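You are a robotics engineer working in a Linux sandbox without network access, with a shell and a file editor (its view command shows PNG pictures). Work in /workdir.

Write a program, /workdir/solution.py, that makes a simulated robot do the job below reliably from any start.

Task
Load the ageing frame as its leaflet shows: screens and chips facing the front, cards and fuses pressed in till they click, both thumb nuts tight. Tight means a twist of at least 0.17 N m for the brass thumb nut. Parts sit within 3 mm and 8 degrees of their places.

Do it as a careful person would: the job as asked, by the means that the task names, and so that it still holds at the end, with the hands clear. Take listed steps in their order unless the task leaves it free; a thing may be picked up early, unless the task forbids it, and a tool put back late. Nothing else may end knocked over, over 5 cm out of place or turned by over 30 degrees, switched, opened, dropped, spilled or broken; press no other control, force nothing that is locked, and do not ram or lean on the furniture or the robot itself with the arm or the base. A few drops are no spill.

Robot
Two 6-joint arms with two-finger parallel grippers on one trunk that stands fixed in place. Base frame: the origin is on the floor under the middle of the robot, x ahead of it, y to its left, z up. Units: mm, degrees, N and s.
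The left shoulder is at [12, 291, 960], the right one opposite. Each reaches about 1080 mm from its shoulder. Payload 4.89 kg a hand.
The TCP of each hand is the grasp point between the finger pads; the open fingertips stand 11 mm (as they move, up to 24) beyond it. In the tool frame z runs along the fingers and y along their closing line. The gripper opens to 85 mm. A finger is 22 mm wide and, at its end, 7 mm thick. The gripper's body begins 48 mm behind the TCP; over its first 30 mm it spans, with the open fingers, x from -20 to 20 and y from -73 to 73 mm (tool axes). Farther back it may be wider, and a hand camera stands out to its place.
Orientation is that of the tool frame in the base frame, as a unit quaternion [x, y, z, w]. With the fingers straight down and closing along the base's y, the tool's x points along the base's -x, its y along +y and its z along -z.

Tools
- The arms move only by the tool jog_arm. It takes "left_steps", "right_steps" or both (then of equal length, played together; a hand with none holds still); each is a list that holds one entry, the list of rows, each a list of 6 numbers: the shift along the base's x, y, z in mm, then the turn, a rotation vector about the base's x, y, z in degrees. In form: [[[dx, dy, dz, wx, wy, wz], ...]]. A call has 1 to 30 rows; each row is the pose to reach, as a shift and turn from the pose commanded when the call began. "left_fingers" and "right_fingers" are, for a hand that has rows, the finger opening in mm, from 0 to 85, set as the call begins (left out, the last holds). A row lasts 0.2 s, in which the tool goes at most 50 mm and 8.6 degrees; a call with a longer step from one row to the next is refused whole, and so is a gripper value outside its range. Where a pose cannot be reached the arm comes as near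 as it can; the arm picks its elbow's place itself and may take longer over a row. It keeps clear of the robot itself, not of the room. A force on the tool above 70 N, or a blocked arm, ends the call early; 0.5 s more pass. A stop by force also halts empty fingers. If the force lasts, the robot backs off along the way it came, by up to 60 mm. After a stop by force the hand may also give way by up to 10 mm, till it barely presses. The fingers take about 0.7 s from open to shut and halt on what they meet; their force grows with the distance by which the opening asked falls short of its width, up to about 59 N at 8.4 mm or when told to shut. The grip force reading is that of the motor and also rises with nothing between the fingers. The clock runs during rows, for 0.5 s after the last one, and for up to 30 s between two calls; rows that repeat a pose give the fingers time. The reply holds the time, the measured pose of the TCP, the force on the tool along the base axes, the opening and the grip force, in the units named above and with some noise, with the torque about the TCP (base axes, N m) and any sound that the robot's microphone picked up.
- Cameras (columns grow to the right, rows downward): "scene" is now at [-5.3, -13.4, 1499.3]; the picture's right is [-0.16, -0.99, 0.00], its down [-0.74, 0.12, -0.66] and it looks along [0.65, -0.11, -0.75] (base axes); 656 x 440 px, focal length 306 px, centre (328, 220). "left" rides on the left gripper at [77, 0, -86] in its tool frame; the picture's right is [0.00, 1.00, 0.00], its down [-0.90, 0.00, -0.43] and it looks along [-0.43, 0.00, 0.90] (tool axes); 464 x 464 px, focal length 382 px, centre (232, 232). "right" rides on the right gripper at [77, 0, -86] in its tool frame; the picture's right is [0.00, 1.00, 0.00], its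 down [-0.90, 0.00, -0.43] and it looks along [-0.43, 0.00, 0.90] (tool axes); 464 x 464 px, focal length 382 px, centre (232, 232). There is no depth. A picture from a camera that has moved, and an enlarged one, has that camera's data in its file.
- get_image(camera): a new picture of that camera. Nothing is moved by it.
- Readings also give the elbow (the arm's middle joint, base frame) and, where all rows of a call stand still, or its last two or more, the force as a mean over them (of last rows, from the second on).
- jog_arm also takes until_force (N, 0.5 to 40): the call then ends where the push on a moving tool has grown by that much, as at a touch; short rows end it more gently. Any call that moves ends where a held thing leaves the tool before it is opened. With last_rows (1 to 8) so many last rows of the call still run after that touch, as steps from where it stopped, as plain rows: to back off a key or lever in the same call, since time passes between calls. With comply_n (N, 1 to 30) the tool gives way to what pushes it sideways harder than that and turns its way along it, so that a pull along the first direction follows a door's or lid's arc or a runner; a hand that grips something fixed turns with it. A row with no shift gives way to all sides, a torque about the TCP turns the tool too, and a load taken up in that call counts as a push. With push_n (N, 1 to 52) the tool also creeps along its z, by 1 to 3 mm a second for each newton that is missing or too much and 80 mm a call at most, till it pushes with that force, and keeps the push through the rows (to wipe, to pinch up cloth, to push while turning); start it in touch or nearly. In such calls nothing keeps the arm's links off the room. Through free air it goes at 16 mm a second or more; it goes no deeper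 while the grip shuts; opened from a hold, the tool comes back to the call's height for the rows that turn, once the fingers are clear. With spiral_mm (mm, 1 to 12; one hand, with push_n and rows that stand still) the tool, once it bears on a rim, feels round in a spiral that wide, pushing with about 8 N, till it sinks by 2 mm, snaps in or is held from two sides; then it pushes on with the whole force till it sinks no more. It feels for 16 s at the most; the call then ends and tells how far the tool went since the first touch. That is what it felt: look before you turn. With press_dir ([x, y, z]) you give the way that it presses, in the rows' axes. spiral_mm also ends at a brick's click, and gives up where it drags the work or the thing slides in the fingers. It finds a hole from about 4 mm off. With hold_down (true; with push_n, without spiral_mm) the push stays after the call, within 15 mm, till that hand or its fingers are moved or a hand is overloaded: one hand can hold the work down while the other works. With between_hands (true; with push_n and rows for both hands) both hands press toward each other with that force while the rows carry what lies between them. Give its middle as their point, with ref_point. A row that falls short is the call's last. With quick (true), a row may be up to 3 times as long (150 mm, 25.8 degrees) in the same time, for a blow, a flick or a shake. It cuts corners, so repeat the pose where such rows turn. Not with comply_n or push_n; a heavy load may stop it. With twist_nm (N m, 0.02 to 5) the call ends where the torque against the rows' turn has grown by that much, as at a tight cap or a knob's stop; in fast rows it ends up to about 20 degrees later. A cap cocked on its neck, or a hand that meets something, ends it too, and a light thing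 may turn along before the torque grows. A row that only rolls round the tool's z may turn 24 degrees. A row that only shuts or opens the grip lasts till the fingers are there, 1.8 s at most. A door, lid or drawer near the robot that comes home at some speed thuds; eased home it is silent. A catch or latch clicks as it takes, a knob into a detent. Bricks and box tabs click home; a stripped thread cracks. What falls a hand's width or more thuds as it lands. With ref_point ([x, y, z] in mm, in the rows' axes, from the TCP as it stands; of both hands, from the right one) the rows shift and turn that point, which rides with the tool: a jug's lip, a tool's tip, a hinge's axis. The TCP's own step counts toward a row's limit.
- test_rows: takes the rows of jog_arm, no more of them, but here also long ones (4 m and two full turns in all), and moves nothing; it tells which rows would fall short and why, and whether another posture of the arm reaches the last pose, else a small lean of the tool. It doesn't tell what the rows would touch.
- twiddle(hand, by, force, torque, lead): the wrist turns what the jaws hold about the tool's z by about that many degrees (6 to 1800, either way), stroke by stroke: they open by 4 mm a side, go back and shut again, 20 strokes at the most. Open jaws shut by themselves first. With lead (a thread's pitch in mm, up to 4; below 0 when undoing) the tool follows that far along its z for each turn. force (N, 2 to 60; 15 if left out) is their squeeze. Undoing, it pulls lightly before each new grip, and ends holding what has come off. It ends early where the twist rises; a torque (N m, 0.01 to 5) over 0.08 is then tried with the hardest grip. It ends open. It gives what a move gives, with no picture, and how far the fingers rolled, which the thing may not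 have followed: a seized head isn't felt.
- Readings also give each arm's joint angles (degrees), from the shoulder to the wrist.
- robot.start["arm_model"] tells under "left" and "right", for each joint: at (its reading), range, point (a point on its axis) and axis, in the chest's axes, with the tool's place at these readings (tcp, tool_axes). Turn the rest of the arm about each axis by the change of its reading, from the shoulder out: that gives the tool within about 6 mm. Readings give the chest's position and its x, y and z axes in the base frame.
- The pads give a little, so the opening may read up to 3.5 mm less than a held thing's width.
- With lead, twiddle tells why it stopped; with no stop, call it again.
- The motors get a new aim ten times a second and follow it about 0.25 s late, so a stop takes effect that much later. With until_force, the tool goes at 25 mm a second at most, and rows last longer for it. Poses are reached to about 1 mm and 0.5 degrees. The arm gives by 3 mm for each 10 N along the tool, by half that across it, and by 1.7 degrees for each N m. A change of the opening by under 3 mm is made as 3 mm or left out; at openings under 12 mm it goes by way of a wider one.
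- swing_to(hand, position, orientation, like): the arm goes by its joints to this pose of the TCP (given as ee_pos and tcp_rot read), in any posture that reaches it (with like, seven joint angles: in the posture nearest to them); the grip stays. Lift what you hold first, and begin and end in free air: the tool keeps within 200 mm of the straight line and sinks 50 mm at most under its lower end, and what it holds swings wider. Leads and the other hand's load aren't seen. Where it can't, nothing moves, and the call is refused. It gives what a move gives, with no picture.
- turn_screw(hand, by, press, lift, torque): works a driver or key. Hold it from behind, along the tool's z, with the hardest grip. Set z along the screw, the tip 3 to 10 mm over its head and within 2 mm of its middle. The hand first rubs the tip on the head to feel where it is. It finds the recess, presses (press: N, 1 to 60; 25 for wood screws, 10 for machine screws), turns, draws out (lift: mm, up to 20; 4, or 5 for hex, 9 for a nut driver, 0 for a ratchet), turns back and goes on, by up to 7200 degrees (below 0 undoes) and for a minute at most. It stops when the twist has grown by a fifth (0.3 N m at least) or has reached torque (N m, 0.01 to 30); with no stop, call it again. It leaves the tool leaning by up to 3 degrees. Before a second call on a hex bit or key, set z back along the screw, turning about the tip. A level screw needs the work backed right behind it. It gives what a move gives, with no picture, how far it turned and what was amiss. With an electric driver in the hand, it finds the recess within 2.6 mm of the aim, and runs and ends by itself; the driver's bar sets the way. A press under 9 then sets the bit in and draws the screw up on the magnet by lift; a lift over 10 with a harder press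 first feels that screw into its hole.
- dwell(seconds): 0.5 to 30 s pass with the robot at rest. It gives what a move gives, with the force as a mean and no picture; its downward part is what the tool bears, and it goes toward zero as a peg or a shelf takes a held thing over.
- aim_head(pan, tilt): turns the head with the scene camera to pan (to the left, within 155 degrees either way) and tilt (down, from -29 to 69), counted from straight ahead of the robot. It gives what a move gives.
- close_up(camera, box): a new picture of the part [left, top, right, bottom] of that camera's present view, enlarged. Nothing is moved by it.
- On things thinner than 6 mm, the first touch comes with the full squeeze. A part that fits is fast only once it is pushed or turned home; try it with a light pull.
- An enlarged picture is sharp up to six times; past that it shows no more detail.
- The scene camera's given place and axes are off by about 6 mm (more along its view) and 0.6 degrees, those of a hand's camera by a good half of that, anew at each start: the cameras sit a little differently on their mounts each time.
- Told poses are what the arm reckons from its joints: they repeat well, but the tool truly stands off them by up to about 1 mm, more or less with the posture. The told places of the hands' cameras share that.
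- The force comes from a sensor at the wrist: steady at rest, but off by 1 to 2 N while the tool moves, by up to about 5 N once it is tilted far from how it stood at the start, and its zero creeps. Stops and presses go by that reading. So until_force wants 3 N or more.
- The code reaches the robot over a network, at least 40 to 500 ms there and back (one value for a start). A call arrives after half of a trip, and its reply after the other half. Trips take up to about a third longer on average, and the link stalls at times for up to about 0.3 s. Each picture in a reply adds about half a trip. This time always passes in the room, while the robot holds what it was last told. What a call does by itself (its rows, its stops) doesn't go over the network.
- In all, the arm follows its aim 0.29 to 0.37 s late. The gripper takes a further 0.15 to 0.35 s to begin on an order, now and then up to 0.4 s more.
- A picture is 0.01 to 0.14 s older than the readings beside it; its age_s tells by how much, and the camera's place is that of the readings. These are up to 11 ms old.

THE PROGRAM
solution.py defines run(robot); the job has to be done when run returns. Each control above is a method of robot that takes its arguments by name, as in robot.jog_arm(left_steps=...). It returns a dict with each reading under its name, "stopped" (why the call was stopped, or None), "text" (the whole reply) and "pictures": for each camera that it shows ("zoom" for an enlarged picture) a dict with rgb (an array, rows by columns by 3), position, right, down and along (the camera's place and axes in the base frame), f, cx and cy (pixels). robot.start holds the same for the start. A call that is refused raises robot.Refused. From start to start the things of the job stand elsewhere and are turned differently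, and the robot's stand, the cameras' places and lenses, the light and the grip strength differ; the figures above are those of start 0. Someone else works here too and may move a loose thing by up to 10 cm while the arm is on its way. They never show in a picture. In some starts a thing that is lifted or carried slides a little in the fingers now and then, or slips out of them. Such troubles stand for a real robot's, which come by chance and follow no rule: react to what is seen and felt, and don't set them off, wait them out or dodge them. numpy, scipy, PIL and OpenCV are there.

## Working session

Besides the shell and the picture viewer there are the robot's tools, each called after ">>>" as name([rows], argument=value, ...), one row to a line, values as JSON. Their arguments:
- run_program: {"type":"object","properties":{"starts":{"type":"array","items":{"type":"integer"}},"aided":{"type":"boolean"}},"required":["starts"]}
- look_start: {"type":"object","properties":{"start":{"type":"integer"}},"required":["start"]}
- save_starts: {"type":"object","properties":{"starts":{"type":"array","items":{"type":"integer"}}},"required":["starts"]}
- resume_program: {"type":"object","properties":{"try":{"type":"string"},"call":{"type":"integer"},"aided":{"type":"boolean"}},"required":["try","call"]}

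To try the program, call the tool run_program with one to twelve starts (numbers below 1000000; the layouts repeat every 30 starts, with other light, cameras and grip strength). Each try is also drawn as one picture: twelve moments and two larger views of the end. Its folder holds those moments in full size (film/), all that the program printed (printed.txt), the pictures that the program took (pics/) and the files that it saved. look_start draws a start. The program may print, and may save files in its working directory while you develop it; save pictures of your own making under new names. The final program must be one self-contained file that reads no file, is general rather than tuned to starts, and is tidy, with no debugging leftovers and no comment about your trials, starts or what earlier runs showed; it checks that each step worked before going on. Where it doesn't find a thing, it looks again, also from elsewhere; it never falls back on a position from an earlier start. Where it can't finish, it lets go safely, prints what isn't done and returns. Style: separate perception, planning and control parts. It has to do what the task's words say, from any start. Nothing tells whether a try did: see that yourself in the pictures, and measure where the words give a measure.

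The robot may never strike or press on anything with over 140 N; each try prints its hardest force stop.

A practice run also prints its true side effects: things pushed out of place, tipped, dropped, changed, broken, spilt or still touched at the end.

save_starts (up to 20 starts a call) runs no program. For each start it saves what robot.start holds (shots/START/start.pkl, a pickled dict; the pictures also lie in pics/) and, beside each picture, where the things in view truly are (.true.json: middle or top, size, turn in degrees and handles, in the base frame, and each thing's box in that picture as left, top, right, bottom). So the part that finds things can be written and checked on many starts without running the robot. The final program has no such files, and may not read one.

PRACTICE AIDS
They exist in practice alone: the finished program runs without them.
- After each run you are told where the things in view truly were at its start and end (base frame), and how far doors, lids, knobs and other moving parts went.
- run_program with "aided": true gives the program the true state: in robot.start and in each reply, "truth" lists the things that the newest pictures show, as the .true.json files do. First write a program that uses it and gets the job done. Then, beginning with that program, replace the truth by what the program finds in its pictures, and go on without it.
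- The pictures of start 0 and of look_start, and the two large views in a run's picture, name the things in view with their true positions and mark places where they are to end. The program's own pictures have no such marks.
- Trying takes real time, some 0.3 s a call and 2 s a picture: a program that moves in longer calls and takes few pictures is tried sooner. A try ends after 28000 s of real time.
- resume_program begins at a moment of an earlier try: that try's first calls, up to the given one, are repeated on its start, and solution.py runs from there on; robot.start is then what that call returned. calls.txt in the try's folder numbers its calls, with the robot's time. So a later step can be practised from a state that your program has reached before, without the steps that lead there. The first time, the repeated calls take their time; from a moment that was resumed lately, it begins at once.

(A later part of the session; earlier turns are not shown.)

```bash
cd /workdir && cat src/74_station.py
```

```text
class Station:
    """The robot at the bench: it takes its hands about, and keeps what is known of the bench up to date."""

    def __init__(self, robot):
        self.link = Link(robot)
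        self.arms = [Arm(self.link, side) for side in ("right", "left")]
        self.scene = Camera(self.link, "scene", self.arms)
        self.cameras = {arm: Camera(self.link, arm.side, self.arms, arm) for arm in self.arms}
        self.bench = self.planner = None

    def travel(self, arm, pose, opening=None, load=(), but=(), stride=45.0):
        """Takes a hand to a pose, over whatever is in the way; a load is carried low. Tells whether it arrived."""
        carrying = hand_solids(arm.width) + list(load) + ([] if opening is None else hand_solids(opening))
        obstacles = self.bench.obstacles(but, unknown=True) if self.bench else []
        route = find_route(arm.chain, arm.pose, pose, carrying, obstacles, BENCH_HEIGHT + (0 if load else 70))
        if route is None:
            log('NO ROUTE', arm.side, pose[:3, 3])  #dev
            return False
        up, across, down = paced(route[0], 20.0), paced(route[1], stride), paced(route[2], 20.0)
        if opening and clearance(carried(arm.pose, hand_solids(opening)), obstacles) < 10 and opening > arm.width + 3:
            return arm.follow(up) and arm.follow(across + across[-1:] + down, opening)
        return arm.follow(up + up[-1:] + across + across[-1:] + down, opening)

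    def park(self, arms):
        for arm in arms:
            pose = shift(380, np.copysign(400, arm.chain.points[0, 1]), 1100) @ FINGERS_DOWN
            if length(step_between(arm.pose, pose)) > 10 and not self.travel(arm, pose):
                arm.move(raised(arm.pose, 80), 15)
                self.travel(arm, pose)

    def call_up(self, arm):
        """Makes an arm ready for work, with the other one out of its way."""
        self.park([other for other in self.arms if other is not arm])
        if self.cameras[arm].mount is None:
            fit = self.calibrate(arm, self.socket_views(arm), (1, 1, 0.7, 0.15))
            arm.bias = self.bench.frame @ inverse(fit.pose)

    def socket_views(self, arm):
        """Pictures of the frame's sockets from several sides."""
        camera, frame, views = self.cameras[arm], self.bench.frame, []
        for x, spin, least_lean, distance in ((-70, 0, 0, 200), (80, 0, 0, 200), (6, 90, 0, 250), (6, 180, 25, 210),
                                              (-70, 180, 0, 200), (80, 180, 0, 200)):
            for lean in range(least_lean, 41, 10):
                pose = viewpoint(arm.chain, camera.seat, carry(frame, (x, 43, 0)), yaw_of(frame) + spin, lean, distance)
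                if arm.chain.solve(pose) is not None and self.travel(arm, pose, WIDE_OPEN):
                    views.append(camera.look())
                    break
        return views

    def calibrate(self, arm, views, frame_spread):
        """Finds the place of an arm's camera, and the frame as that arm reckons."""
        hiding = carried(self.bench.frame, STUDS) + [solid for thing in self.bench.things for solid in thing.solids()]
        fit, self.cameras[arm].mount = calibrate_on_frame(views, self.bench.frame, frame_spread, (4, 0.5), hiding)
        log('calibrated', arm.side, fit.pose[:3, 3], yaw_of(fit.pose), fit.values, fit.support)  #dev
        return fit

    def feel_top(self, arm, spot):
        """Height of a surface, by a light touch with the shut fingers; None if it isn't near where it was seen."""
        tool = spot @ FINGERS_DOWN @ shift(z=-tip_reach(0))
        if not self.travel(arm, raised(tool, 40), 0):
            return None
        arm.set_fingers(0)
        touched = arm.feel(raised(tool, 6), 4, 4.0) or arm.feel(raised(tool, -4), 4, 1.0)
        if touched:
            arm.press(6)
        off = arm.pose[2, 3] - tool[2, 3]
        log('feel top', touched, off)  #dev
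        arm.move(raised(arm.pose, 30), 8)
        return spot[2, 3] + off if touched and abs(off) < 2.5 else None

    def set_up(self):
        """Finds the frame, first with the scene camera and then with a hand's, and calibrates both on it."""
        self.park(self.arms)
        view = self.scene.look()
        frame, score = find_frame([view], view.on_plane(view.centre, BENCH_HEIGHT + FRAME_HEIGHT), 399,
                                  range(-90, 91, 3), 3.0)
        view = self.scene.look(carry(frame, FRAME_BODY), 1.25)
        rough, score = find_frame([view], frame[:3, 3], 24, yaw_of(frame) + np.arange(-4, 4.1), 1.5)
        log('frame', rough[:3, 3], yaw_of(rough), score)  #dev
        if score < 0.5:
            raise Trouble("the frame wasn't found")
        self.bench = bench = Bench(rough)
        self.planner = Planner(bench, self.arms)
        views = self.socket_views(self.arms[0])
        bench.frame, _ = find_frame(views, rough[:3, 3], 39, yaw_of(rough) + np.arange(-2, 2.1), 1.5)
        fit = self.calibrate(self.arms[0], views, (10, 10, 3, 1.5))
        if fit.support < 0.6:
            raise Trouble("the frame's sockets weren't made out")
        bench.frame = fit.pose
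        top = self.feel_top(self.arms[0], bench.frame @ shift(0, -45))
        if top is not None:
            bench.frame = raised(bench.frame, top - bench.frame[2, 3])
            bench.frame = self.calibrate(self.arms[0], views, (3, 3, 0.05, 1.0)).pose
        apart = (bench.frame - rough)[:3, 3] @ view.told[:3, :3]
        _, self.scene.mount = calibrate_on_frame([view], bench.frame, (0.01,) * 4, (6, 0.6),
                                                 carried(bench.frame, STUDS), apart)

    def survey(self):
        """Finds the loose parts anew with the scene camera, and those that it misses with a hand's."""
        self.park(self.arms)
        bench = self.bench
        view = self.scene.look(carry(bench.ground, bench.AREA), tiles=2)
        if bench.leaflet is None:
            bench.leaflet = find_leaflet(view, bench)
        bench.update(view, [kind for kind in KINDS if kind is not FUSE])
        if bench.fuse_rack is None:
            self.locate_fuse_rack(view)
        bench.update(view, [FUSE])
        self.search(view)
        bench.surveyed = True

    def locate_fuse_rack(self, view):
        """Looks closely at the places where the scene camera shows something like the fuses' rack."""
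        bench = self.bench
        for rough in fuse_rack_candidates(view, bench):
            views = []
            for spins in ((0, 180), (90, -90)):
                camera = self.look_at(rough[:3, 3], 230, spins)
                if camera:
                    views.append(camera.look())
            fit, holders = refine_fuse_rack(views, rough, bench.obstacles())
            log('rack', bench.local(fit.pose[:3, 3]), fit.values, fit.support, holders)  #dev
            if fit.support + 0.1 * holders > 1.0:
                bench.fuse_rack = fit.pose
                return

    def look_at(self, point, distance, spins=(0, 90, -90, 180)):
        """Brings a hand's camera to bear on a point, and gives that camera, or None."""
        seats = {arm: camera.seat for arm, camera in self.cameras.items()}
        for arm, pose in self.planner.lookouts(point, distance, spins, seats):
            self.call_up(arm)
            if self.travel(arm, pose, WIDE_OPEN):
                return self.cameras[arm]
        return None

    def search(self, overview):
        """Follows up what an overview shows, then looks over the bench with a hand's camera till no part is missing."""
        bench = self.bench
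        self.follow_up(overview)
        spots = list(carry(bench.ground, box((-260, -20, 220), (-110, 110), [0])))
        if bench.last_loss is not None:
            spots = sorted(spots + [np.r_[bench.last_loss[:2], bench.height]], key=lambda spot: length(spot - bench.last_loss))
        for spins, spot in itertools.product(((0, 90, -90, 180), (180, -90, 90)), spots):
            if not bench.missing():
                break
            log('search', [kind.name for kind in bench.missing()], bench.local(spot))  #dev
            camera = self.look_at(spot, 380, spins)
            if camera:
                view = camera.look(tiles=2)
                bench.update(view, bench.missing())
                self.follow_up(view)

    def follow_up(self, view):
        """Studies the parts that have just turned up, and then any patch of a missing part's colour."""
        bench = self.bench
        near = bench.frame[:3, 3] if bench.last_loss is None else bench.last_loss
        for thing in [thing for thing in bench.things if thing.doubtful and thing.kind is not FUSE]:
            self.study(thing)
        for kind in bench.missing():
            for spot in sorted(traces(view, kind, bench), key=lambda spot: length(spot - near))[:3]:
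                thing = Thing(kind, shift(*spot - kind.centre))
                log('trace', kind.name, bench.local(spot))  #dev
                if kind in bench.missing() and not bench.is_decoy(thing):
                    bench.things.append(thing)
                    self.study(thing)

    def study(self, thing):
        """Looks at a part from several sides till its pose is beyond doubt, whichever way it lies."""
        bench, kind = self.bench, thing.kind
        views, fit = [], Fit(None, thing.pose)
        for spins in ((0, 180), (90, -90), (180, 0), (-90, 90)):
            pose = fit.pose if fit.support > 0.6 else thing.pose
            spot, reach = carry(pose, kind.centre), kind.span + 25
            camera = self.look_at(spot, 380 if kind is BAR else 215, spins)
            if camera is None:
                continue
            views.append(camera.look(surroundings(Thing(kind, pose), 20) if fit.support > 0.6
                                     else spot + reach * np.r_[np.eye(3), -np.eye(3)]))
            if len(views) > 1:
                fit = any_pose(views, kind, pose, bench.obstacles([thing]), bench.of_colour(kind.cue, thing))
                log('study', kind.name, len(views), show(self, fit.pose), fit.support, fit.count, truth_off(self, Thing(kind, fit.pose)))  #dev
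            if fit.support > (0.88 if len(views) == 2 and kind is DISPLAY else 0.95 if len(views) == 2 else 0.8) or len(views) == 3 and not fit.count:
                break
        if fit.support > 0.7:
            thing.pose, thing.views, thing.doubtful = bench.settled(kind, fit.pose, thing), views, False
        else:
            bench.dismiss(thing)

    def inspect(self, camera, thing):
        """Takes a close picture of a part and corrects its pose by it. Tells whether it lies as was thought."""
        bench, kind = self.bench, thing.kind
        view = camera.look(surroundings(thing, 16))
        hiding = bench.obstacles([thing])
        fit = resting_pose([view], kind, thing.pose, hiding)
        log('inspect', kind.name, len(thing.views), show(self, fit.pose), 'moved', step_between(thing.pose, fit.pose), fit.support, fit.count)  #dev
        if fit.support < 0.45 and fit.count > 20:
            bench.lose(thing)
            bench.update(camera.look(tiles=2))
            return False
        if thing.views:
            together = resting_pose([view] + thing.views, kind, thing.pose, hiding)
            log('  together', step_between(thing.pose, together.pose), together.support, together.count)  #dev
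            thing.doubtful = together.support < 0.75 * fit.support or length(carry(fit.pose, kind.middle) - thing.middle) > 3
            fit = together
        else:
            thing.doubtful = fit.support < (0.65 if kind in (BAR, DISPLAY) else 0.87)
        if thing.doubtful:
            thing.views = []
        else:
            thing.pose = bench.settled(kind, fit.pose, thing)
            bench.note_holder(thing)
        return not thing.doubtful

    def check_seat(self, camera, thing):
        """Fits a part, in a new close picture, near the pose where it should sit."""
        return seated_pose(camera.look(surroundings(thing, 16)), thing.kind, thing.pose, self.bench.obstacles([thing]))

    def review(self, seats):
        """Looks the filled seats over, closely where there is a doubt. Empties those whose part is out of place."""
        bench = self.bench
        self.park(self.arms)
        overview = self.scene.look(bench.over_frame, 1.1)
        for seat, thing in [(seat, seat.thing) for seat in seats if seat.thing]:
            fit = seated_pose(overview, thing.kind, thing.pose, bench.obstacles([thing]))
            log('review', seat.name, step_between(thing.pose, fit.pose), fit.support, fit.count)  #dev
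            for spins in ((0, 180), (90, -90), (180, 0)):
                if fit.support > 0.45 and sits_at(thing.pose, fit.pose):
                    break
                camera = self.look_at(thing.middle, 220, spins)
                if camera:
                    fit = self.check_seat(camera, thing)
                    log('  closely', step_between(thing.pose, fit.pose), fit.support, fit.count)  #dev
            if fit.count > 20 and not (fit.support > 0.45 and sits_at(thing.pose, fit.pose)):
                print(f"{seat.name}: it is out of place")
                seat.thing = None
                bench.lose(thing)
```

```bash
cd /workdir && cat tmp/t25.py; cat src/42_fallen.py
```

```text
exec(open('off.py').read())
import time
ims=[]; DEV['echo']=len(sys.argv)>4
for c in drop_cases(sys.argv[1],sys.argv[2]):
    job,st,S,V=drop_views(c); t=c['truth']; k=c['kind']; b=st.bench
    if len(V)<2: continue
    V=V[:int(sys.argv[3])]
    known=[s for x in b.things if x.kind.cue==k.cue for s in carried(x.pose,x.kind.coloured)]
    hid=b.obstacles(); spot=c['spot']
    if k is DISPLAY:
        v=V[0]; m=(v.cue('red')>.5)&~ndimage.binary_dilation(v.silhouette(known),iterations=4); lab,n=ndimage.label(m)
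        if n: j=np.argmax(np.bincount(lab.ravel())[1:])+1; spot=v.on_plane(np.argwhere(lab==j).mean(0)[::-1],t['centre'][2])
    t0=time.time(); f=any_pose(V,k,shift(*spot-k.centre),hid,known)
    pts=np.concatenate(k.bulk); mid=carry(f.pose,(pts.min(0)+pts.max(0))/2)
    print(c['run'],k.name,'off',(mid-t['centre']).round(1),'tilt',round(tilt_of(f.pose@turn(X*-90*(k is DISPLAY)))),t['tilt'],'sup %.2f %d'%(f.support,f.count),'%.1f'%(time.time()-t0))
    for v in V[:2]: ims.append(label(crop(v,[(carried(f.pose,k.bulk),(0,255,255)),(carried(f.pose,[CARD_CHIP-(0,2,0)]*(k in CARDS)),(255,255,0))],carry(f.pose,pts),200),c['run']))
grid(ims,10)
class Overlap:
    """Rates many poses of a part at once, by how much of its colour in some pictures they cover, and how little else."""

    CELL = 3

    def __init__(self, views, kind, spot, hiding, known):
        self.kind, self.spot, self.views = kind, spot, views
        self.evidence, self.depths = [], []
        for view in views:
            taken = view.silhouette(known)
            masks = {kind.cue: np.where(taken, -0.3, np.clip(4 * view.cue(kind.cue) - 1.6, -1, 1))}
            if kind is DISPLAY:
                dark = view.cue("dark")
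                masks["dark"] = 0.1 * np.clip((dark - np.percentile(dark, 93) + 0.35) / 0.15, -1, 1)
            self.evidence.append({cue: self.shrunk(mask) for cue, mask in masks.items()})
            rows, columns = (np.indices(self.shrunk(taken).shape) + 0.5) * self.CELL - 0.5
            rays = view.rays(np.column_stack([columns.ravel(), rows.ravel()]))
            self.depths.append(first_hits(view.eye, rays, view.blind + hiding).reshape(rows.shape).astype(np.float32))

    def shrunk(self, image):
        return cv2.resize(image.astype(np.float32), None, fx=1 / self.CELL, fy=1 / self.CELL, interpolation=cv2.INTER_AREA)

    def lookup(self, number, cue, local, blur):
        """The evidence at points that are given in a view's own frame; a little below 0 where they are hidden."""
        view = self.views[number]
        pixels = ((view.centre + view.f * local[..., :2] / local[..., 2:]) / self.CELL - 0.5).astype(np.float32)
        image = cv2.GaussianBlur(self.evidence[number][cue], (0, 0), blur * view.scale_at(self.spot) / self.CELL)
        hidden = local[..., 2] > cv2.remap(self.depths[number], pixels, None, cv2.INTER_NEAREST) + 1.5
        return np.where(hidden, -0.1 * image.max(), cv2.remap(image, pixels, None, cv2.INTER_LINEAR))

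    def centre(self, radius):
        """The point round the spot where the pictures agree best on the part's colour."""
        steps = np.linspace(-radius, radius, 31)
        points = self.spot + box(steps, steps, steps)
        scores = sum(self.lookup(k, self.kind.cue, carry(inverse(view.pose), points).reshape(31, -1, 3), self.kind.size / 5)
                     for k, view in enumerate(self.views)).ravel()
        return points[np.argmax(scores - 0.01 * np.linalg.norm(points - self.spot, axis=1))]

    def scores(self, attitudes, places, blur):
        """The rating for each attitude, with the middle of the part's colour at each place."""
        total = 0.0
        for (number, view), (cue, (points, areas)) in itertools.product(enumerate(self.views), self.kind.skins.items()):
            turned = (attitudes.transpose(0, 2, 1) @ view.pose[:3, :3]).astype(np.float32)
            local = (points - self.kind.centre).astype(np.float32) @ turned + carry(inverse(view.pose), places)[:, None]
            shown = -np.sum(areas.astype(np.float32) @ turned * local, 2) / np.linalg.norm(local, axis=2)
            total = total + np.sum(np.maximum(shown, 0) * self.lookup(number, cue, local, blur), 1)
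        return total


def unlike(attitudes, scores, count, angle):
    """Indices of the best attitudes that lie at least an angle apart."""
    scores, chosen = scores.copy(), []
    while len(chosen) < count and scores.max() > -np.inf:
        chosen.append(int(scores.argmax()))
        scores[np.einsum("nij,ij->n", attitudes, attitudes[chosen[-1]]) > 1 + 2 * np.cos(np.radians(angle))] = -np.inf
    return chosen


def likely_poses(overlap):
    """Rough poses, in any attitude, that rate well; the likeliest first."""
    kind, chance = overlap.kind, np.random.default_rng(0)
    attitudes = Rotation.random(6000, chance).as_matrix()
    places = overlap.centre(40.0) + chance.normal(0, kind.size / 12, (len(attitudes), 3))
    scores = overlap.scores(attitudes, places, kind.size / 12)
    for count, doubt in zip(np.repeat((60, 25, 12), 5), np.geomspace(1.0, 0.08, 15)):
        kept = unlike(attitudes, scores, count, 20.0 * doubt + 5)
        steps = chance.normal(0, doubt, (len(kept), 50, 6)) * (np.arange(50) > 0)[:, None]
        turns = Rotation.from_rotvec(steps[..., 3:].reshape(-1, 3) * 9, degrees=True).as_matrix()
        attitudes = turns @ np.repeat(attitudes[kept], 50, axis=0)
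        places = (places[kept, None] + steps[..., :3] * kind.size / 10).reshape(-1, 3)
        scores = overlap.scores(attitudes, places, max(doubt * kind.size / 16, 0.4))
    return [shift(*places[k]) @ turn(rotvec_of(attitudes[k])) @ shift(*-kind.centre)
            for k in unlike(attitudes, scores, 6, 15.0)]


def any_pose(views, kind, guess, hiding, known):
    """Exact pose of a part that lies near a guess in any attitude. known holds other solids of its colour."""
    spread = (3, 3, 3, 8, 8, 8)

    def best_of(poses):
        fits = [refine_part(views, kind, pose, placed(carry(pose, kind.centre)), spread, hiding, (4, 3, 2, 1, 1))
                for pose in poses]
        log('any pose', kind.name, np.round([fit.merit for fit in fits]), np.array([fit.support for fit in fits]), [int(is_plausible(fit.pose)) for fit in fits])  #dev
        return max((fit for fit in fits if is_plausible(fit.pose)), key=lambda fit: fit.merit, default=Fit(None, guess))

    def is_plausible(pose):
        in_sight, shown = np.transpose([colour_shown(view, kind, pose, hiding) for view in views])
        is_known = any(length(carry(pose, kind.badge[0].mean(0)) - solid.mean(0)) < 6 for solid in known)
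        return in_sight @ shown > 0.2 + 0.4 * in_sight.sum() and not is_known

    best = best_of([guess])
    if best.support < 0.88 or best.count < 50:
        best = best_of([guess] + likely_poses(Overlap(views, kind, carry(guess, kind.centre), hiding, known)))
    return best if kind.twin is None or not best.count else told_from_twin(views, kind, best.pose, spread, hiding)
```

>>> run_program(starts=[75,65,66,61,62,63,68,71,77,78,79,80], aided=true)

```text
start 75: the program ran to its end; ended at 1717 s after 614 calls; force stops 0; side effects: none; picture: runs/029_start75/film.png
truly, at the start (base frame, mm): brown module cradle middle [512.0, 31.0, 766.0], turned -44.0 degrees; burn-in display middle [387.0, -85.0, 774.0], turned -45.0 degrees; brown module cradle middle [530.0, 75.0, 766.0], turned -46.0 degrees; burn-in display middle [411.0, -61.0, 774.0], turned -45.0 degrees; brown module cradle middle [559.0, 135.0, 766.0], turned -42.0 degrees; burn-in display middle [435.0, -37.0, 774.0], turned -45.0 degrees; brown module cradle middle [653.0, 257.0, 766.0], turned 77.0 degrees; burn-in display middle [460.0, -13.0, 774.0], turned -45.0 degrees; red clamp bar middle [792.0, -45.0, 744.0], turned -48.0 degrees; purple blade fuse middle [692.0, -390.0, 755.0], turned -45.0 degrees; green driver card middle [812.0, -288.0, 766.0], turned -45.0 degrees; purple blade fuse middle [716.0, -366.0, 755.0], turned -45.0 degrees; green driver card middle [836.0, -264.0, 766.0], turned -45.0 degrees; purple blade fuse middle [732.0, -321.0, 745.0], turned -98.0 degrees; green driver card middle [884.0, -216.0, 766.0], turned -45.0 degrees; purple blade fuse middle [764.0, -318.0, 755.0], turned -45.0 degrees
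truly, at the end (base frame, mm): brown module cradle middle [552.0, -151.0, 794.0], turned -45.0 degrees; burn-in display middle [682.0, -213.0, 804.0], turned -45.0 degrees; brown module cradle middle [648.0, -246.0, 794.0], turned -45.0 degrees; burn-in display middle [587.0, -118.0, 804.0], turned -45.0 degrees; brown module cradle middle [586.0, -117.0, 794.0], turned -45.0 degrees; burn-in display middle [649.0, -247.0, 804.0], turned -45.0 degrees; brown module cradle middle [682.0, -213.0, 794.0], turned -45.0 degrees; burn-in display middle [553.0, -151.0, 804.0], turned -45.0 degrees; red clamp bar middle [694.0, -105.0, 817.0], turned -45.0 degrees; purple blade fuse middle [643.0, -111.0, 779.0], turned -45.0 degrees; green driver card middle [671.0, -83.0, 790.0], turned -45.0 degrees; purple blade fuse middle [674.0, -142.0, 779.0], turned -45.0 degrees; green driver card middle [702.0, -114.0, 790.0], turned -45.0 degrees; purple blade fuse middle [736.0, -205.0, 779.0], turned 135.0 degrees; green driver card middle [733.0, -145.0, 790.0], turned -45.0 degrees; purple blade fuse middle [705.0, -173.0, 779.0], turned -45.0 degrees
cradle 4: it slipped out of the fingers
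The frame is loaded.

start 65: the program ran to its end; ended at 1398 s after 530 calls; force stops 0; side effects: none; picture: runs/029_start65/film.png
truly, at the start (base frame, mm): brown module cradle middle [464.0, -59.0, 766.0], turned -40.0 degrees; burn-in display middle [352.0, -191.0, 774.0], turned -45.0 degrees; brown module cradle middle [512.0, -41.0, 766.0], turned -46.0 degrees; burn-in display middle [376.0, -167.0, 774.0], turned -45.0 degrees; brown module cradle middle [532.0, 20.0, 766.0], turned -39.0 degrees; burn-in display middle [400.0, -143.0, 774.0], turned -45.0 degrees; brown module cradle middle [589.0, 131.0, 766.0], turned -142.0 degrees; burn-in display middle [424.0, -119.0, 774.0], turned -45.0 degrees; red clamp bar middle [752.0, -144.0, 744.0], turned -39.0 degrees; purple blade fuse middle [657.0, -496.0, 755.0], turned -45.0 degrees; green driver card middle [777.0, -394.0, 766.0], turned -45.0 degrees; purple blade fuse middle [681.0, -561.0, 743.0], turned -166.0 degrees; green driver card middle [801.0, -370.0, 766.0], turned -45.0 degrees; purple blade fuse middle [705.0, -448.0, 755.0], turned -45.0 degrees; green driver card middle [849.0, -322.0, 766.0], turned -45.0 degrees; purple blade fuse middle [729.0, -424.0, 755.0], turned -45.0 degrees
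truly, at the end (base frame, mm): brown module cradle middle [647.0, -319.0, 794.0], turned -45.0 degrees; burn-in display middle [648.0, -319.0, 804.0], turned -45.0 degrees; brown module cradle middle [613.0, -353.0, 794.0], turned -45.0 degrees; burn-in display middle [551.0, -223.0, 804.0], turned -45.0 degrees; brown module cradle middle [550.0, -223.0, 794.0], turned -45.0 degrees; burn-in display middle [614.0, -353.0, 804.0], turned -45.0 degrees; brown module cradle middle [517.0, -257.0, 794.0], turned -45.0 degrees; burn-in display middle [517.0, -257.0, 804.0], turned -45.0 degrees; red clamp bar middle [658.0, -211.0, 817.0], turned -45.0 degrees; purple blade fuse middle [608.0, -217.0, 779.0], turned -45.0 degrees; green driver card middle [698.0, -251.0, 790.0], turned -45.0 degrees; purple blade fuse middle [701.0, -311.0, 779.0], turned 135.0 degrees; green driver card middle [729.0, -282.0, 790.0], turned -45.0 degrees; purple blade fuse middle [639.0, -248.0, 779.0], turned -45.0 degrees; purple blade fuse middle [670.0, -280.0, 779.0], turned -45.0 degrees; green driver card middle [667.0, -220.0, 790.0], turned -45.0 degrees
The frame is loaded.

start 66: the program ran to its end; ended at 1465 s after 575 calls; force stops 0; side effects: none; picture: runs/029_start66/film.png
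truly, at the start (base frame, mm): brown module cradle middle [518.0, 24.0, 766.0], turned -45.0 degrees; burn-in display middle [387.0, -85.0, 774.0], turned -45.0 degrees; brown module cradle middle [520.0, 86.0, 766.0], turned -49.0 degrees; burn-in display middle [411.0, -61.0, 774.0], turned -45.0 degrees; brown module cradle middle [570.0, 113.0, 766.0], turned -51.0 degrees; burn-in display middle [435.0, -37.0, 774.0], turned -45.0 degrees; brown module cradle middle [645.0, 258.0, 766.0], turned -146.0 degrees; burn-in display middle [460.0, -13.0, 774.0], turned -45.0 degrees; red clamp bar middle [736.0, -41.0, 744.0], turned -42.0 degrees; purple blade fuse middle [729.0, -428.0, 743.0], turned 77.0 degrees; green driver card middle [812.0, -288.0, 766.0], turned -45.0 degrees; purple blade fuse middle [716.0, -366.0, 755.0], turned -45.0 degrees; green driver card middle [836.0, -264.0, 766.0], turned -45.0 degrees; purple blade fuse middle [740.0, -342.0, 755.0], turned -45.0 degrees; green driver card middle [884.0, -216.0, 766.0], turned -45.0 degrees; purple blade fuse middle [764.0, -318.0, 755.0], turned -45.0 degrees
truly, at the end (base frame, mm): brown module cradle middle [586.0, -117.0, 794.0], turned -45.0 degrees; burn-in display middle [683.0, -213.0, 804.0], turned -45.0 degrees; brown module cradle middle [682.0, -213.0, 794.0], turned -45.0 degrees; burn-in display middle [586.0, -117.0, 804.0], turned -45.0 degrees; brown module cradle middle [649.0, -247.0, 794.0], turned -45.0 degrees; burn-in display middle [650.0, -248.0, 804.0], turned -45.0 degrees; brown module cradle middle [552.0, -151.0, 794.0], turned -45.0 degrees; burn-in display middle [553.0, -151.0, 804.0], turned -45.0 degrees; red clamp bar middle [694.0, -105.0, 817.0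], turned -45.0 degrees; purple blade fuse middle [736.0, -205.0, 780.0], turned 135.0 degrees; green driver card middle [671.0, -83.0, 790.0], turned -45.0 degrees; purple blade fuse middle [643.0, -111.0, 779.0], turned -45.0 degrees; green driver card middle [764.0, -176.0, 790.0], turned -45.0 degrees; purple blade fuse middle [674.0, -142.0, 779.0], turned -45.0 degrees; green driver card middle [702.0, -114.0, 790.0], turned -45.0 degrees; purple blade fuse middle [705.0, -174.0, 779.0], turned -45.0 degrees
The frame is loaded.

start 61: the program ran to its end; ended at 1391 s after 536 calls; force stops 0; side effects: none; picture: runs/029_start61/film.png
truly, at the start (base frame, mm): brown module cradle middle [606.0, 68.0, 766.0], turned -33.0 degrees; burn-in display middle [458.0, -85.0, 774.0], turned -45.0 degrees; brown module cradle middle [706.0, 232.0, 766.0], turned 130.0 degrees; burn-in display middle [482.0, -61.0, 774.0], turned -45.0 degrees; brown module cradle middle [649.0, 107.0, 766.0], turned -47.0 degrees; burn-in display middle [506.0, -37.0, 774.0], turned -45.0 degrees; brown module cradle middle [714.0, 103.0, 766.0], turned -47.0 degrees; burn-in display middle [530.0, -13.0, 774.0], turned -45.0 degrees; red clamp bar middle [811.0, -60.0, 744.0], turned -46.0 degrees; purple blade fuse middle [763.0, -390.0, 755.0], turned -45.0 degrees; green driver card middle [883.0, -288.0, 766.0], turned -45.0 degrees; purple blade fuse middle [815.0, -365.0, 745.0], turned -118.0 degrees; green driver card middle [907.0, -264.0, 766.0], turned -45.0 degrees; purple blade fuse middle [811.0, -342.0, 755.0], turned -45.0 degrees; green driver card middle [955.0, -216.0, 766.0], turned -45.0 degrees; purple blade fuse middle [835.0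, -318.0, 755.0], turned -45.0 degrees
truly, at the end (base frame, mm): brown module cradle middle [752.0, -213.0, 794.0], turned -45.0 degrees; burn-in display middle [753.0, -213.0, 804.0], turned -45.0 degrees; brown module cradle middle [719.0, -247.0, 794.0], turned -45.0 degrees; burn-in display middle [656.0, -117.0, 804.0], turned -45.0 degrees; brown module cradle middle [657.0, -116.0, 794.0], turned -45.0 degrees; burn-in display middle [719.0, -247.0, 804.0], turned -45.0 degrees; brown module cradle middle [622.0, -151.0, 794.0], turned -45.0 degrees; burn-in display middle [623.0, -151.0, 804.0], turned -45.0 degrees; red clamp bar middle [764.0, -106.0, 817.0], turned -45.0 degrees; purple blade fuse middle [714.0, -111.0, 779.0], turned -45.0 degrees; green driver card middle [773.0, -114.0, 790.0], turned -45.0 degrees; purple blade fuse middle [807.0, -205.0, 779.0], turned 135.0 degrees; green driver card middle [742.0, -83.0, 790.0], turned -45.0 degrees; purple blade fuse middle [745.0, -143.0, 779.0], turned -45.0 degrees; green driver card middle [804.0, -145.0, 790.0], turned -45.0 degrees; purple blade fuse middle [776.0, -174.0, 779.0], turned -45.0 degrees
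The frame is loaded.

start 62: the program ran to its end; ended at 1823 s after 617 calls; force stops 0; side effects: none; picture: runs/029_start62/film.png
truly, at the start (base frame, mm): brown module cradle middle [591.0, 9.0, 766.0], turned -37.0 degrees; burn-in display middle [493.0, -120.0, 774.0], turned -45.0 degrees; brown module cradle middle [635.0, 43.0, 766.0], turned -45.0 degrees; burn-in display middle [518.0, -96.0, 774.0], turned -45.0 degrees; brown module cradle middle [713.0, 80.0, 766.0], turned 141.0 degrees; burn-in display middle [542.0, -72.0, 774.0], turned -45.0 degrees; brown module cradle middle [747.0, 198.0, 766.0], turned 179.0 degrees; burn-in display middle [566.0, -48.0, 774.0], turned -45.0 degrees; red clamp bar middle [860.0, -97.0, 744.0], turned -41.0 degrees; purple blade fuse middle [803.0, -448.0, 745.0], turned 166.0 degrees; green driver card middle [918.0, -323.0, 766.0], turned -45.0 degrees; purple blade fuse middle [822.0, -401.0, 755.0], turned -45.0 degrees; green driver card middle [942.0, -299.0, 766.0], turned -45.0 degrees; purple blade fuse middle [846.0, -377.0, 755.0], turned -45.0 degrees; green driver card middle [991.0, -251.0, 766.0], turned -45.0 degrees; purple blade fuse middle [870.0, -353.0, 755.0], turned -45.0 degrees
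truly, at the end (base frame, mm): brown module cradle middle [754.0, -282.0, 794.0], turned -45.0 degrees; burn-in display middle [788.0, -249.0, 804.0], turned -45.0 degrees; brown module cradle middle [788.0, -248.0, 794.0], turned -45.0 degrees; burn-in display middle [692.0, -152.0, 804.0], turned -45.0 degrees; brown module cradle middle [692.0, -152.0, 794.0], turned -45.0 degrees; burn-in display middle [754.0, -282.0, 804.0], turned -45.0 degrees; brown module cradle middle [658.0, -186.0, 794.0], turned -45.0 degrees; burn-in display middle [658.0, -186.0, 804.0], turned -45.0 degrees; red clamp bar middle [799.0, -140.0, 817.0], turned -45.0 degrees; purple blade fuse middle [842.0, -240.0, 779.0], turned 135.0 degrees; green driver card middle [808.0, -149.0, 790.0], turned -45.0 degrees; purple blade fuse middle [749.0, -147.0, 779.0], turned -45.0 degrees; green driver card middle [777.0, -118.0, 790.0], turned -45.0 degrees; purple blade fuse middle [780.0, -178.0, 779.0], turned -45.0 degrees; green driver card middle [839.0, -180.0, 790.0], turned -46.0 degrees; purple blade fuse middle [811.0, -209.0, 779.0], turned -45.0 degrees
display 2: it slipped out of the fingers
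The frame is loaded.

start 63: the program ran to its end; ended at 1553 s after 521 calls; force stops 0; side effects: none; picture: runs/029_start63/film.png
truly, at the start (base frame, mm): brown module cradle middle [531.0, 3.0, 766.0], turned 134.0 degrees; burn-in display middle [423.0, -120.0, 774.0], turned -45.0 degrees; brown module cradle middle [576.0, 42.0, 766.0], turned 138.0 degrees; burn-in display middle [447.0, -96.0, 774.0], turned -45.0 degrees; brown module cradle middle [395.0, -37.0, 766.0], turned 36.0 degrees; burn-in display middle [471.0, -72.0, 774.0], turned -45.0 degrees; brown module cradle middle [610.0, 126.0, 766.0], turned -58.0 degrees; burn-in display middle [495.0, -48.0, 774.0], turned -45.0 degrees; red clamp bar middle [773.0, -39.0, 744.0], turned 139.0 degrees; purple blade fuse middle [728.0, -425.0, 755.0], turned -45.0 degrees; green driver card middle [848.0, -323.0, 766.0], turned -45.0 degrees; purple blade fuse middle [784.0, -460.0, 743.0], turned 64.0 degrees; green driver card middle [872.0, -299.0, 766.0], turned -45.0 degrees; purple blade fuse middle [781.0, -402.0, 745.0], turned 169.0 degrees; green driver card middle [920.0, -251.0, 766.0], turned -45.0 degrees; purple blade fuse middle [800.0, -353.0, 755.0], turned -45.0 degrees
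truly, at the end (base frame, mm): brown module cradle middle [531.0, 3.0, 766.0], turned 134.0 degrees; burn-in display middle [423.0, -120.0, 774.0], turned -45.0 degrees; brown module cradle middle [576.0, 42.0, 766.0], turned 138.0 degrees; burn-in display middle [447.0, -96.0, 774.0], turned -45.0 degrees; brown module cradle middle [395.0, -37.0, 766.0], turned 36.0 degrees; burn-in display middle [471.0, -72.0, 774.0], turned -45.0 degrees; brown module cradle middle [610.0, 126.0, 766.0], turned -58.0 degrees; burn-in display middle [495.0, -48.0, 774.0], turned -45.0 degrees; red clamp bar middle [773.0, -39.0, 744.0], turned 139.0 degrees; green driver card middle [706.0, -118.0, 790.0], turned -45.0 degrees; purple blade fuse middle [741.0, -209.0, 779.0], turned 135.0 degrees; green driver card middle [737.0, -149.0, 790.0], turned -45.0 degrees; purple blade fuse middle [696.0, -257.0, 771.0], turned 164.0 degrees; green driver card middle [800.0, -212.0, 790.0], turned -45.0 degrees; green driver card middle [769.0, -180.0, 790.0], turned -45.0 degrees; blue pattern card middle [667.0, -79.0, 790.0], turned -45.0 degrees
Stopped: fuse 4 couldn't be fitted
Not done: fuse 4, clamp bar, thumb nut 1, thumb nut 2, cradle 1, cradle 2, cradle 3, cradle 4, display 1, display 2, display 3, display 4

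start 68: the program ran to its end; ended at 1361 s after 525 calls; force stops 0; side effects: none; picture: runs/029_start68/film.png
truly, at the start (base frame, mm): brown module cradle middle [572.0, 109.0, 766.0], turned -36.0 degrees; burn-in display middle [458.0, -14.0, 774.0], turned -45.0 degrees; brown module cradle middle [592.0, 165.0, 766.0], turned -51.0 degrees; burn-in display middle [482.0, 10.0, 774.0], turned -45.0 degrees; brown module cradle middle [643.0, 199.0, 766.0], turned -50.0 degrees; burn-in display middle [506.0, 34.0, 774.0], turned -45.0 degrees; brown module cradle middle [732.0, 299.0, 766.0], turned 102.0 degrees; burn-in display middle [530.0, 58.0, 774.0], turned -45.0 degrees; red clamp bar middle [810.0, 15.0, 744.0], turned -42.0 degrees; purple blade fuse middle [763.0, -319.0, 755.0], turned -45.0 degrees; green driver card middle [883.0, -217.0, 766.0], turned -45.0 degrees; purple blade fuse middle [851.0, -337.0, 743.0], turned 168.0 degrees; green driver card middle [907.0, -193.0, 766.0], turned -45.0 degrees; purple blade fuse middle [811.0, -271.0, 755.0], turned -45.0 degrees; green driver card middle [955.0, -145.0, 766.0], turned -45.0 degrees; purple blade fuse middle [835.0, -247.0, 755.0], turned -45.0 degrees
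truly, at the end (base frame, mm): brown module cradle middle [719.0, -176.0, 794.0], turned -45.0 degrees; burn-in display middle [753.0, -143.0, 804.0], turned -45.0 degrees; brown module cradle middle [656.0, -46.0, 794.0], turned -45.0 degrees; burn-in display middle [657.0, -46.0, 804.0], turned -45.0 degrees; brown module cradle middle [752.0, -142.0, 794.0], turned -45.0 degrees; burn-in display middle [718.0, -177.0, 804.0], turned -45.0 degrees; brown module cradle middle [623.0, -80.0, 794.0], turned -45.0 degrees; burn-in display middle [623.0, -80.0, 804.0], turned -45.0 degrees; red clamp bar middle [765.0, -35.0, 817.0], turned -45.0 degrees; purple blade fuse middle [713.0, -40.0, 779.0], turned -45.0 degrees; green driver card middle [742.0, -12.0, 790.0], turned -45.0 degrees; purple blade fuse middle [807.0, -134.0, 779.0], turned 135.0 degrees; green driver card middle [773.0, -43.0, 790.0], turned -45.0 degrees; purple blade fuse middle [745.0, -72.0, 779.0], turned -45.0 degrees; green driver card middle [804.0, -74.0, 790.0], turned -45.0 degrees; purple blade fuse middle [776.0, -103.0, 779.0], turned -45.0 degrees
The frame is loaded.

start 71: the program ran to its end; ended at 1588 s after 616 calls; force stops 0; side effects: none; picture: runs/029_start71/film.png
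truly, at the start (base frame, mm): brown module cradle middle [523.0, -51.0, 766.0], turned -40.0 degrees; burn-in display middle [423.0, -191.0, 774.0], turned -45.0 degrees; brown module cradle middle [560.0, -26.0, 766.0], turned -47.0 degrees; burn-in display middle [447.0, -167.0, 774.0], turned -45.0 degrees; brown module cradle middle [601.0, -6.0, 766.0], turned -42.0 degrees; burn-in display middle [471.0, -143.0, 774.0], turned -45.0 degrees; brown module cradle middle [611.0, 67.0, 766.0], turned -25.0 degrees; burn-in display middle [495.0, -119.0, 774.0], turned -45.0 degrees; red clamp bar middle [785.0, -148.0, 744.0], turned 124.0 degrees; purple blade fuse middle [708.0, -508.0, 746.0], turned -152.0 degrees; green driver card middle [848.0, -394.0, 766.0], turned -45.0 degrees; purple blade fuse middle [752.0, -472.0, 755.0], turned -45.0 degrees; green driver card middle [872.0, -370.0, 766.0], turned -45.0 degrees; purple blade fuse middle [752.0, -443.0, 745.0], turned 115.0 degrees; green driver card middle [920.0, -322.0, 766.0], turned -45.0 degrees; purple blade fuse middle [800.0, -424.0, 755.0], turned -45.0 degrees
truly, at the end (base frame, mm): brown module cradle middle [621.0, -223.0, 794.0], turned -45.0 degrees; burn-in display middle [717.0, -319.0, 804.0], turned -45.0 degrees; brown module cradle middle [683.0, -353.0, 794.0], turned -45.0 degrees; burn-in display middle [621.0, -223.0, 804.0], turned -45.0 degrees; brown module cradle middle [587.0, -256.0, 794.0], turned -45.0 degrees; burn-in display middle [684.0, -353.0, 804.0], turned -45.0 degrees; brown module cradle middle [717.0, -319.0, 794.0], turned -45.0 degrees; burn-in display middle [588.0, -257.0, 804.0], turned -45.0 degrees; red clamp bar middle [729.0, -211.0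, 817.0], turned 135.0 degrees; purple blade fuse middle [772.0, -311.0, 779.0], turned 135.0 degrees; green driver card middle [706.0, -189.0, 790.0], turned -45.0 degrees; purple blade fuse middle [678.0, -217.0, 779.0], turned -45.0 degrees; green driver card middle [769.0, -251.0, 790.0], turned -45.0 degrees; purple blade fuse middle [741.0, -280.0, 779.0], turned 135.0 degrees; green driver card middle [800.0, -282.0, 790.0], turned -45.0 degrees; purple blade fuse middle [709.0, -249.0, 779.0], turned -45.0 degrees
fuse 3: the grip doesn't suit
The frame is loaded.

start 77: the program ran to its end; ended at 1375 s after 522 calls; force stops 0; side effects: none; picture: runs/029_start77/film.png
truly, at the start (base frame, mm): brown module cradle middle [554.0, 66.0, 766.0], turned -46.0 degrees; burn-in display middle [423.0, -50.0, 774.0], turned -45.0 degrees; brown module cradle middle [565.0, 129.0, 766.0], turned -44.0 degrees; burn-in display middle [447.0, -25.0, 774.0], turned -45.0 degrees; brown module cradle middle [636.0, 131.0, 766.0], turned -60.0 degrees; burn-in display middle [471.0, -1.0, 774.0], turned -45.0 degrees; brown module cradle middle [714.0, 300.0, 766.0], turned 42.0 degrees; burn-in display middle [495.0, 23.0, 774.0], turned -45.0 degrees; red clamp bar middle [797.0, -24.0, 744.0], turned -44.0 degrees; purple blade fuse middle [728.0, -354.0, 755.0], turned -45.0 degrees; green driver card middle [848.0, -253.0, 766.0], turned -45.0 degrees; purple blade fuse middle [752.0, -330.0, 755.0], turned -45.0 degrees; green driver card middle [872.0, -229.0, 766.0], turned -45.0 degrees; purple blade fuse middle [776.0, -306.0, 755.0], turned -45.0 degrees; green driver card middle [920.0, -181.0, 766.0], turned -45.0 degrees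; purple blade fuse middle [800.0, -282.0, 755.0], turned -45.0 degrees
truly, at the end (base frame, mm): brown module cradle middle [622.0, -81.0, 794.0], turned -45.0 degrees; burn-in display middle [718.0, -178.0, 804.0], turned -45.0 degrees; brown module cradle middle [717.0, -177.0, 794.0], turned -45.0 degrees; burn-in display middle [623.0, -81.0, 804.0], turned -45.0 degrees; brown module cradle middle [684.0, -211.0, 794.0], turned -45.0 degrees; burn-in display middle [684.0, -211.0, 804.0], turned -45.0 degrees; brown module cradle middle [588.0, -115.0, 794.0], turned -45.0 degrees; burn-in display middle [588.0, -115.0, 804.0], turned -45.0 degrees; red clamp bar middle [730.0, -71.0, 817.0], turned -45.0 degrees; purple blade fuse middle [678.0, -76.0, 779.0], turned -45.0 degrees; green driver card middle [737.0, -79.0, 790.0], turned -45.0 degrees; purple blade fuse middle [709.0, -107.0, 779.0], turned -45.0 degrees; green driver card middle [769.0, -110.0, 790.0], turned -45.0 degrees; purple blade fuse middle [741.0, -138.0, 779.0], turned -45.0 degrees; green driver card middle [706.0, -48.0, 790.0], turned -45.0 degrees; purple blade fuse middle [771.0, -169.0, 779.0], turned -45.0 degrees
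The frame is loaded.

start 78: the program ran to its end; ended at 1640 s after 567 calls; force stops 0; side effects: none; picture: runs/029_start78/film.png
truly, at the start (base frame, mm): brown module cradle middle [555.0, -22.0, 766.0], turned -36.0 degrees; burn-in display middle [458.0, -156.0, 774.0], turned -45.0 degrees; brown module cradle middle [601.0, 4.0, 766.0], turned -46.0 degrees; burn-in display middle [482.0, -132.0, 774.0], turned -45.0 degrees; brown module cradle middle [636.0, 38.0, 766.0], turned -36.0 degrees; burn-in display middle [506.0, -108.0, 774.0], turned -45.0 degrees; brown module cradle middle [679.0, 146.0, 766.0], turned -161.0 degrees; burn-in display middle [530.0, -83.0, 774.0], turned -45.0 degrees; red clamp bar middle [818.0, -97.0, 744.0], turned 133.0 degrees; purple blade fuse middle [763.0, -460.0, 755.0], turned -45.0 degrees; green driver card middle [883.0, -359.0, 766.0], turned -45.0 degrees; purple blade fuse middle [787.0, -436.0, 755.0], turned -45.0 degrees; green driver card middle [907.0, -335.0, 766.0], turned -45.0 degrees; purple blade fuse middle [811.0, -412.0, 755.0], turned -45.0 degrees; green driver card middle [955.0, -287.0, 766.0], turned -45.0 degrees; purple blade fuse middle [835.0, -388.0, 755.0], turned -45.0 degrees
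truly, at the end (base frame, mm): brown module cradle middle [623.0, -222.0, 794.0], turned -45.0 degrees; burn-in display middle [754.0, -284.0, 804.0], turned -45.0 degrees; brown module cradle middle [657.0, -187.0, 794.0], turned -45.0 degrees; burn-in display middle [659.0, -188.0, 804.0], turned -45.0 degrees; brown module cradle middle [753.0, -283.0, 794.0], turned -45.0 degrees; burn-in display middle [719.0, -318.0, 804.0], turned -45.0 degrees; brown module cradle middle [719.0, -317.0, 794.0], turned -45.0 degrees; burn-in display middle [625.0, -221.0, 804.0], turned -45.0 degrees; red clamp bar middle [765.0, -176.0, 817.0], turned 135.0 degrees; purple blade fuse middle [714.0, -182.0, 779.0], turned -45.0 degrees; green driver card middle [742.0, -154.0, 790.0], turned -45.0 degrees; purple blade fuse middle [745.0, -213.0, 779.0], turned -45.0 degrees; green driver card middle [773.0, -185.0, 790.0], turned -45.0 degrees; purple blade fuse middle [776.0, -244.0, 779.0], turned -45.0 degrees; green driver card middle [804.0, -216.0, 790.0], turned -45.0 degrees; purple blade fuse middle [807.0, -275.0, 779.0], turned -45.0 degrees
thumb nut 2: it slipped out of the fingers
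The frame is loaded.

start 79: the program ran to its end; ended at 1537 s after 603 calls; force stops 0; side effects: none; picture: runs/029_start79/film.png
truly, at the start (base frame, mm): brown module cradle middle [566.0, 110.0, 766.0], turned -43.0 degrees; burn-in display middle [458.0, -14.0, 774.0], turned -45.0 degrees; brown module cradle middle [602.0, 134.0, 766.0], turned -49.0 degrees; burn-in display middle [482.0, 10.0, 774.0], turned -45.0 degrees; brown module cradle middle [635.0, 202.0, 766.0], turned -33.0 degrees; burn-in display middle [506.0, 34.0, 774.0], turned -45.0 degrees; brown module cradle middle [771.0, 133.0, 766.0], turned 132.0 degrees; burn-in display middle [530.0, 58.0, 774.0], turned -45.0 degrees; red clamp bar middle [831.0, 9.0, 744.0], turned -47.0 degrees; purple blade fuse middle [763.0, -319.0, 755.0], turned -45.0 degrees; green driver card middle [883.0, -217.0, 766.0], turned -45.0 degrees; purple blade fuse middle [746.0, -340.0, 745.0], turned -106.0 degrees; green driver card middle [907.0, -193.0, 766.0], turned -45.0 degrees; purple blade fuse middle [771.0, -275.0, 743.0], turned 42.0 degrees; green driver card middle [955.0, -145.0, 766.0], turned -45.0 degrees; purple blade fuse middle [835.0, -247.0, 755.0], turned -45.0 degrees
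truly, at the end (base frame, mm): brown module cradle middle [622.0, -80.0, 794.0], turned -45.0 degrees; burn-in display middle [753.0, -143.0, 804.0], turned -45.0 degrees; brown module cradle middle [656.0, -46.0, 794.0], turned -45.0 degrees; burn-in display middle [657.0, -46.0, 804.0], turned -45.0 degrees; brown module cradle middle [753.0, -142.0, 794.0], turned -45.0 degrees; burn-in display middle [720.0, -177.0, 804.0], turned -45.0 degrees; brown module cradle middle [719.0, -176.0, 794.0], turned -45.0 degrees; burn-in display middle [623.0, -81.0, 804.0], turned -45.0 degrees; red clamp bar middle [765.0, -34.0, 817.0], turned -45.0 degrees; purple blade fuse middle [714.0, -41.0, 779.0], turned -45.0 degrees; green driver card middle [742.0, -12.0, 790.0], turned -45.0 degrees; purple blade fuse middle [807.0, -134.0, 779.0], turned 135.0 degrees; green driver card middle [773.0, -43.0, 790.0], turned -45.0 degrees; purple blade fuse middle [776.0, -103.0, 779.0], turned 135.0 degrees; green driver card middle [804.0, -74.0, 790.0], turned -45.0 degrees; purple blade fuse middle [745.0, -72.0, 779.0], turned -45.0 degrees
The frame is loaded.

start 80: the program ran to its end; ended at 1491 s after 530 calls; force stops 0; side effects: none; picture: runs/029_start80/film.png
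truly, at the start (base frame, mm): brown module cradle middle [496.0, 29.0, 766.0], turned -51.0 degrees; burn-in display middle [387.0, -85.0, 774.0], turned -45.0 degrees; brown module cradle middle [523.0, 79.0, 766.0], turned -44.0 degrees; burn-in display middle [411.0, -61.0, 774.0], turned -45.0 degrees; brown module cradle middle [572.0, 91.0, 766.0], turned -43.0 degrees; burn-in display middle [435.0, -37.0, 774.0], turned -45.0 degrees; brown module cradle middle [630.0, 238.0, 766.0], turned -129.0 degrees; burn-in display middle [460.0, -13.0, 774.0], turned -45.0 degrees; red clamp bar middle [755.0, -44.0, 744.0], turned -32.0 degrees; purple blade fuse middle [692.0, -390.0, 755.0], turned -45.0 degrees; green driver card middle [812.0, -288.0, 766.0], turned -45.0 degrees; purple blade fuse middle [718.0, -443.0, 743.0], turned 58.0 degrees; green driver card middle [836.0, -264.0, 766.0], turned -45.0 degrees; purple blade fuse middle [740.0, -342.0, 755.0], turned -45.0 degrees; green driver card middle [884.0, -216.0, 766.0], turned -45.0 degrees; purple blade fuse middle [764.0, -318.0, 755.0], turned -45.0 degrees
truly, at the end (base frame, mm): brown module cradle middle [552.0, -151.0, 794.0], turned -45.0 degrees; burn-in display middle [682.0, -213.0, 804.0], turned -45.0 degrees; brown module cradle middle [682.0, -213.0, 794.0], turned -45.0 degrees; burn-in display middle [587.0, -117.0, 804.0], turned -45.0 degrees; brown module cradle middle [648.0, -247.0, 794.0], turned -45.0 degrees; burn-in display middle [648.0, -248.0, 804.0], turned -45.0 degrees; brown module cradle middle [586.0, -117.0, 794.0], turned -45.0 degrees; burn-in display middle [552.0, -151.0, 804.0], turned -45.0 degrees; red clamp bar middle [693.0, -105.0, 817.0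], turned -45.0 degrees; purple blade fuse middle [643.0, -111.0, 779.0], turned -45.0 degrees; green driver card middle [733.0, -145.0, 790.0], turned -45.0 degrees; purple blade fuse middle [736.0, -205.0, 779.0], turned 135.0 degrees; green driver card middle [764.0, -176.0, 790.0], turned -45.0 degrees; purple blade fuse middle [674.0, -142.0, 779.0], turned -45.0 degrees; green driver card middle [671.0, -83.0, 790.0], turned -45.0 degrees; purple blade fuse middle [705.0, -173.0, 779.0], turned -45.0 degrees
The frame is loaded.
```

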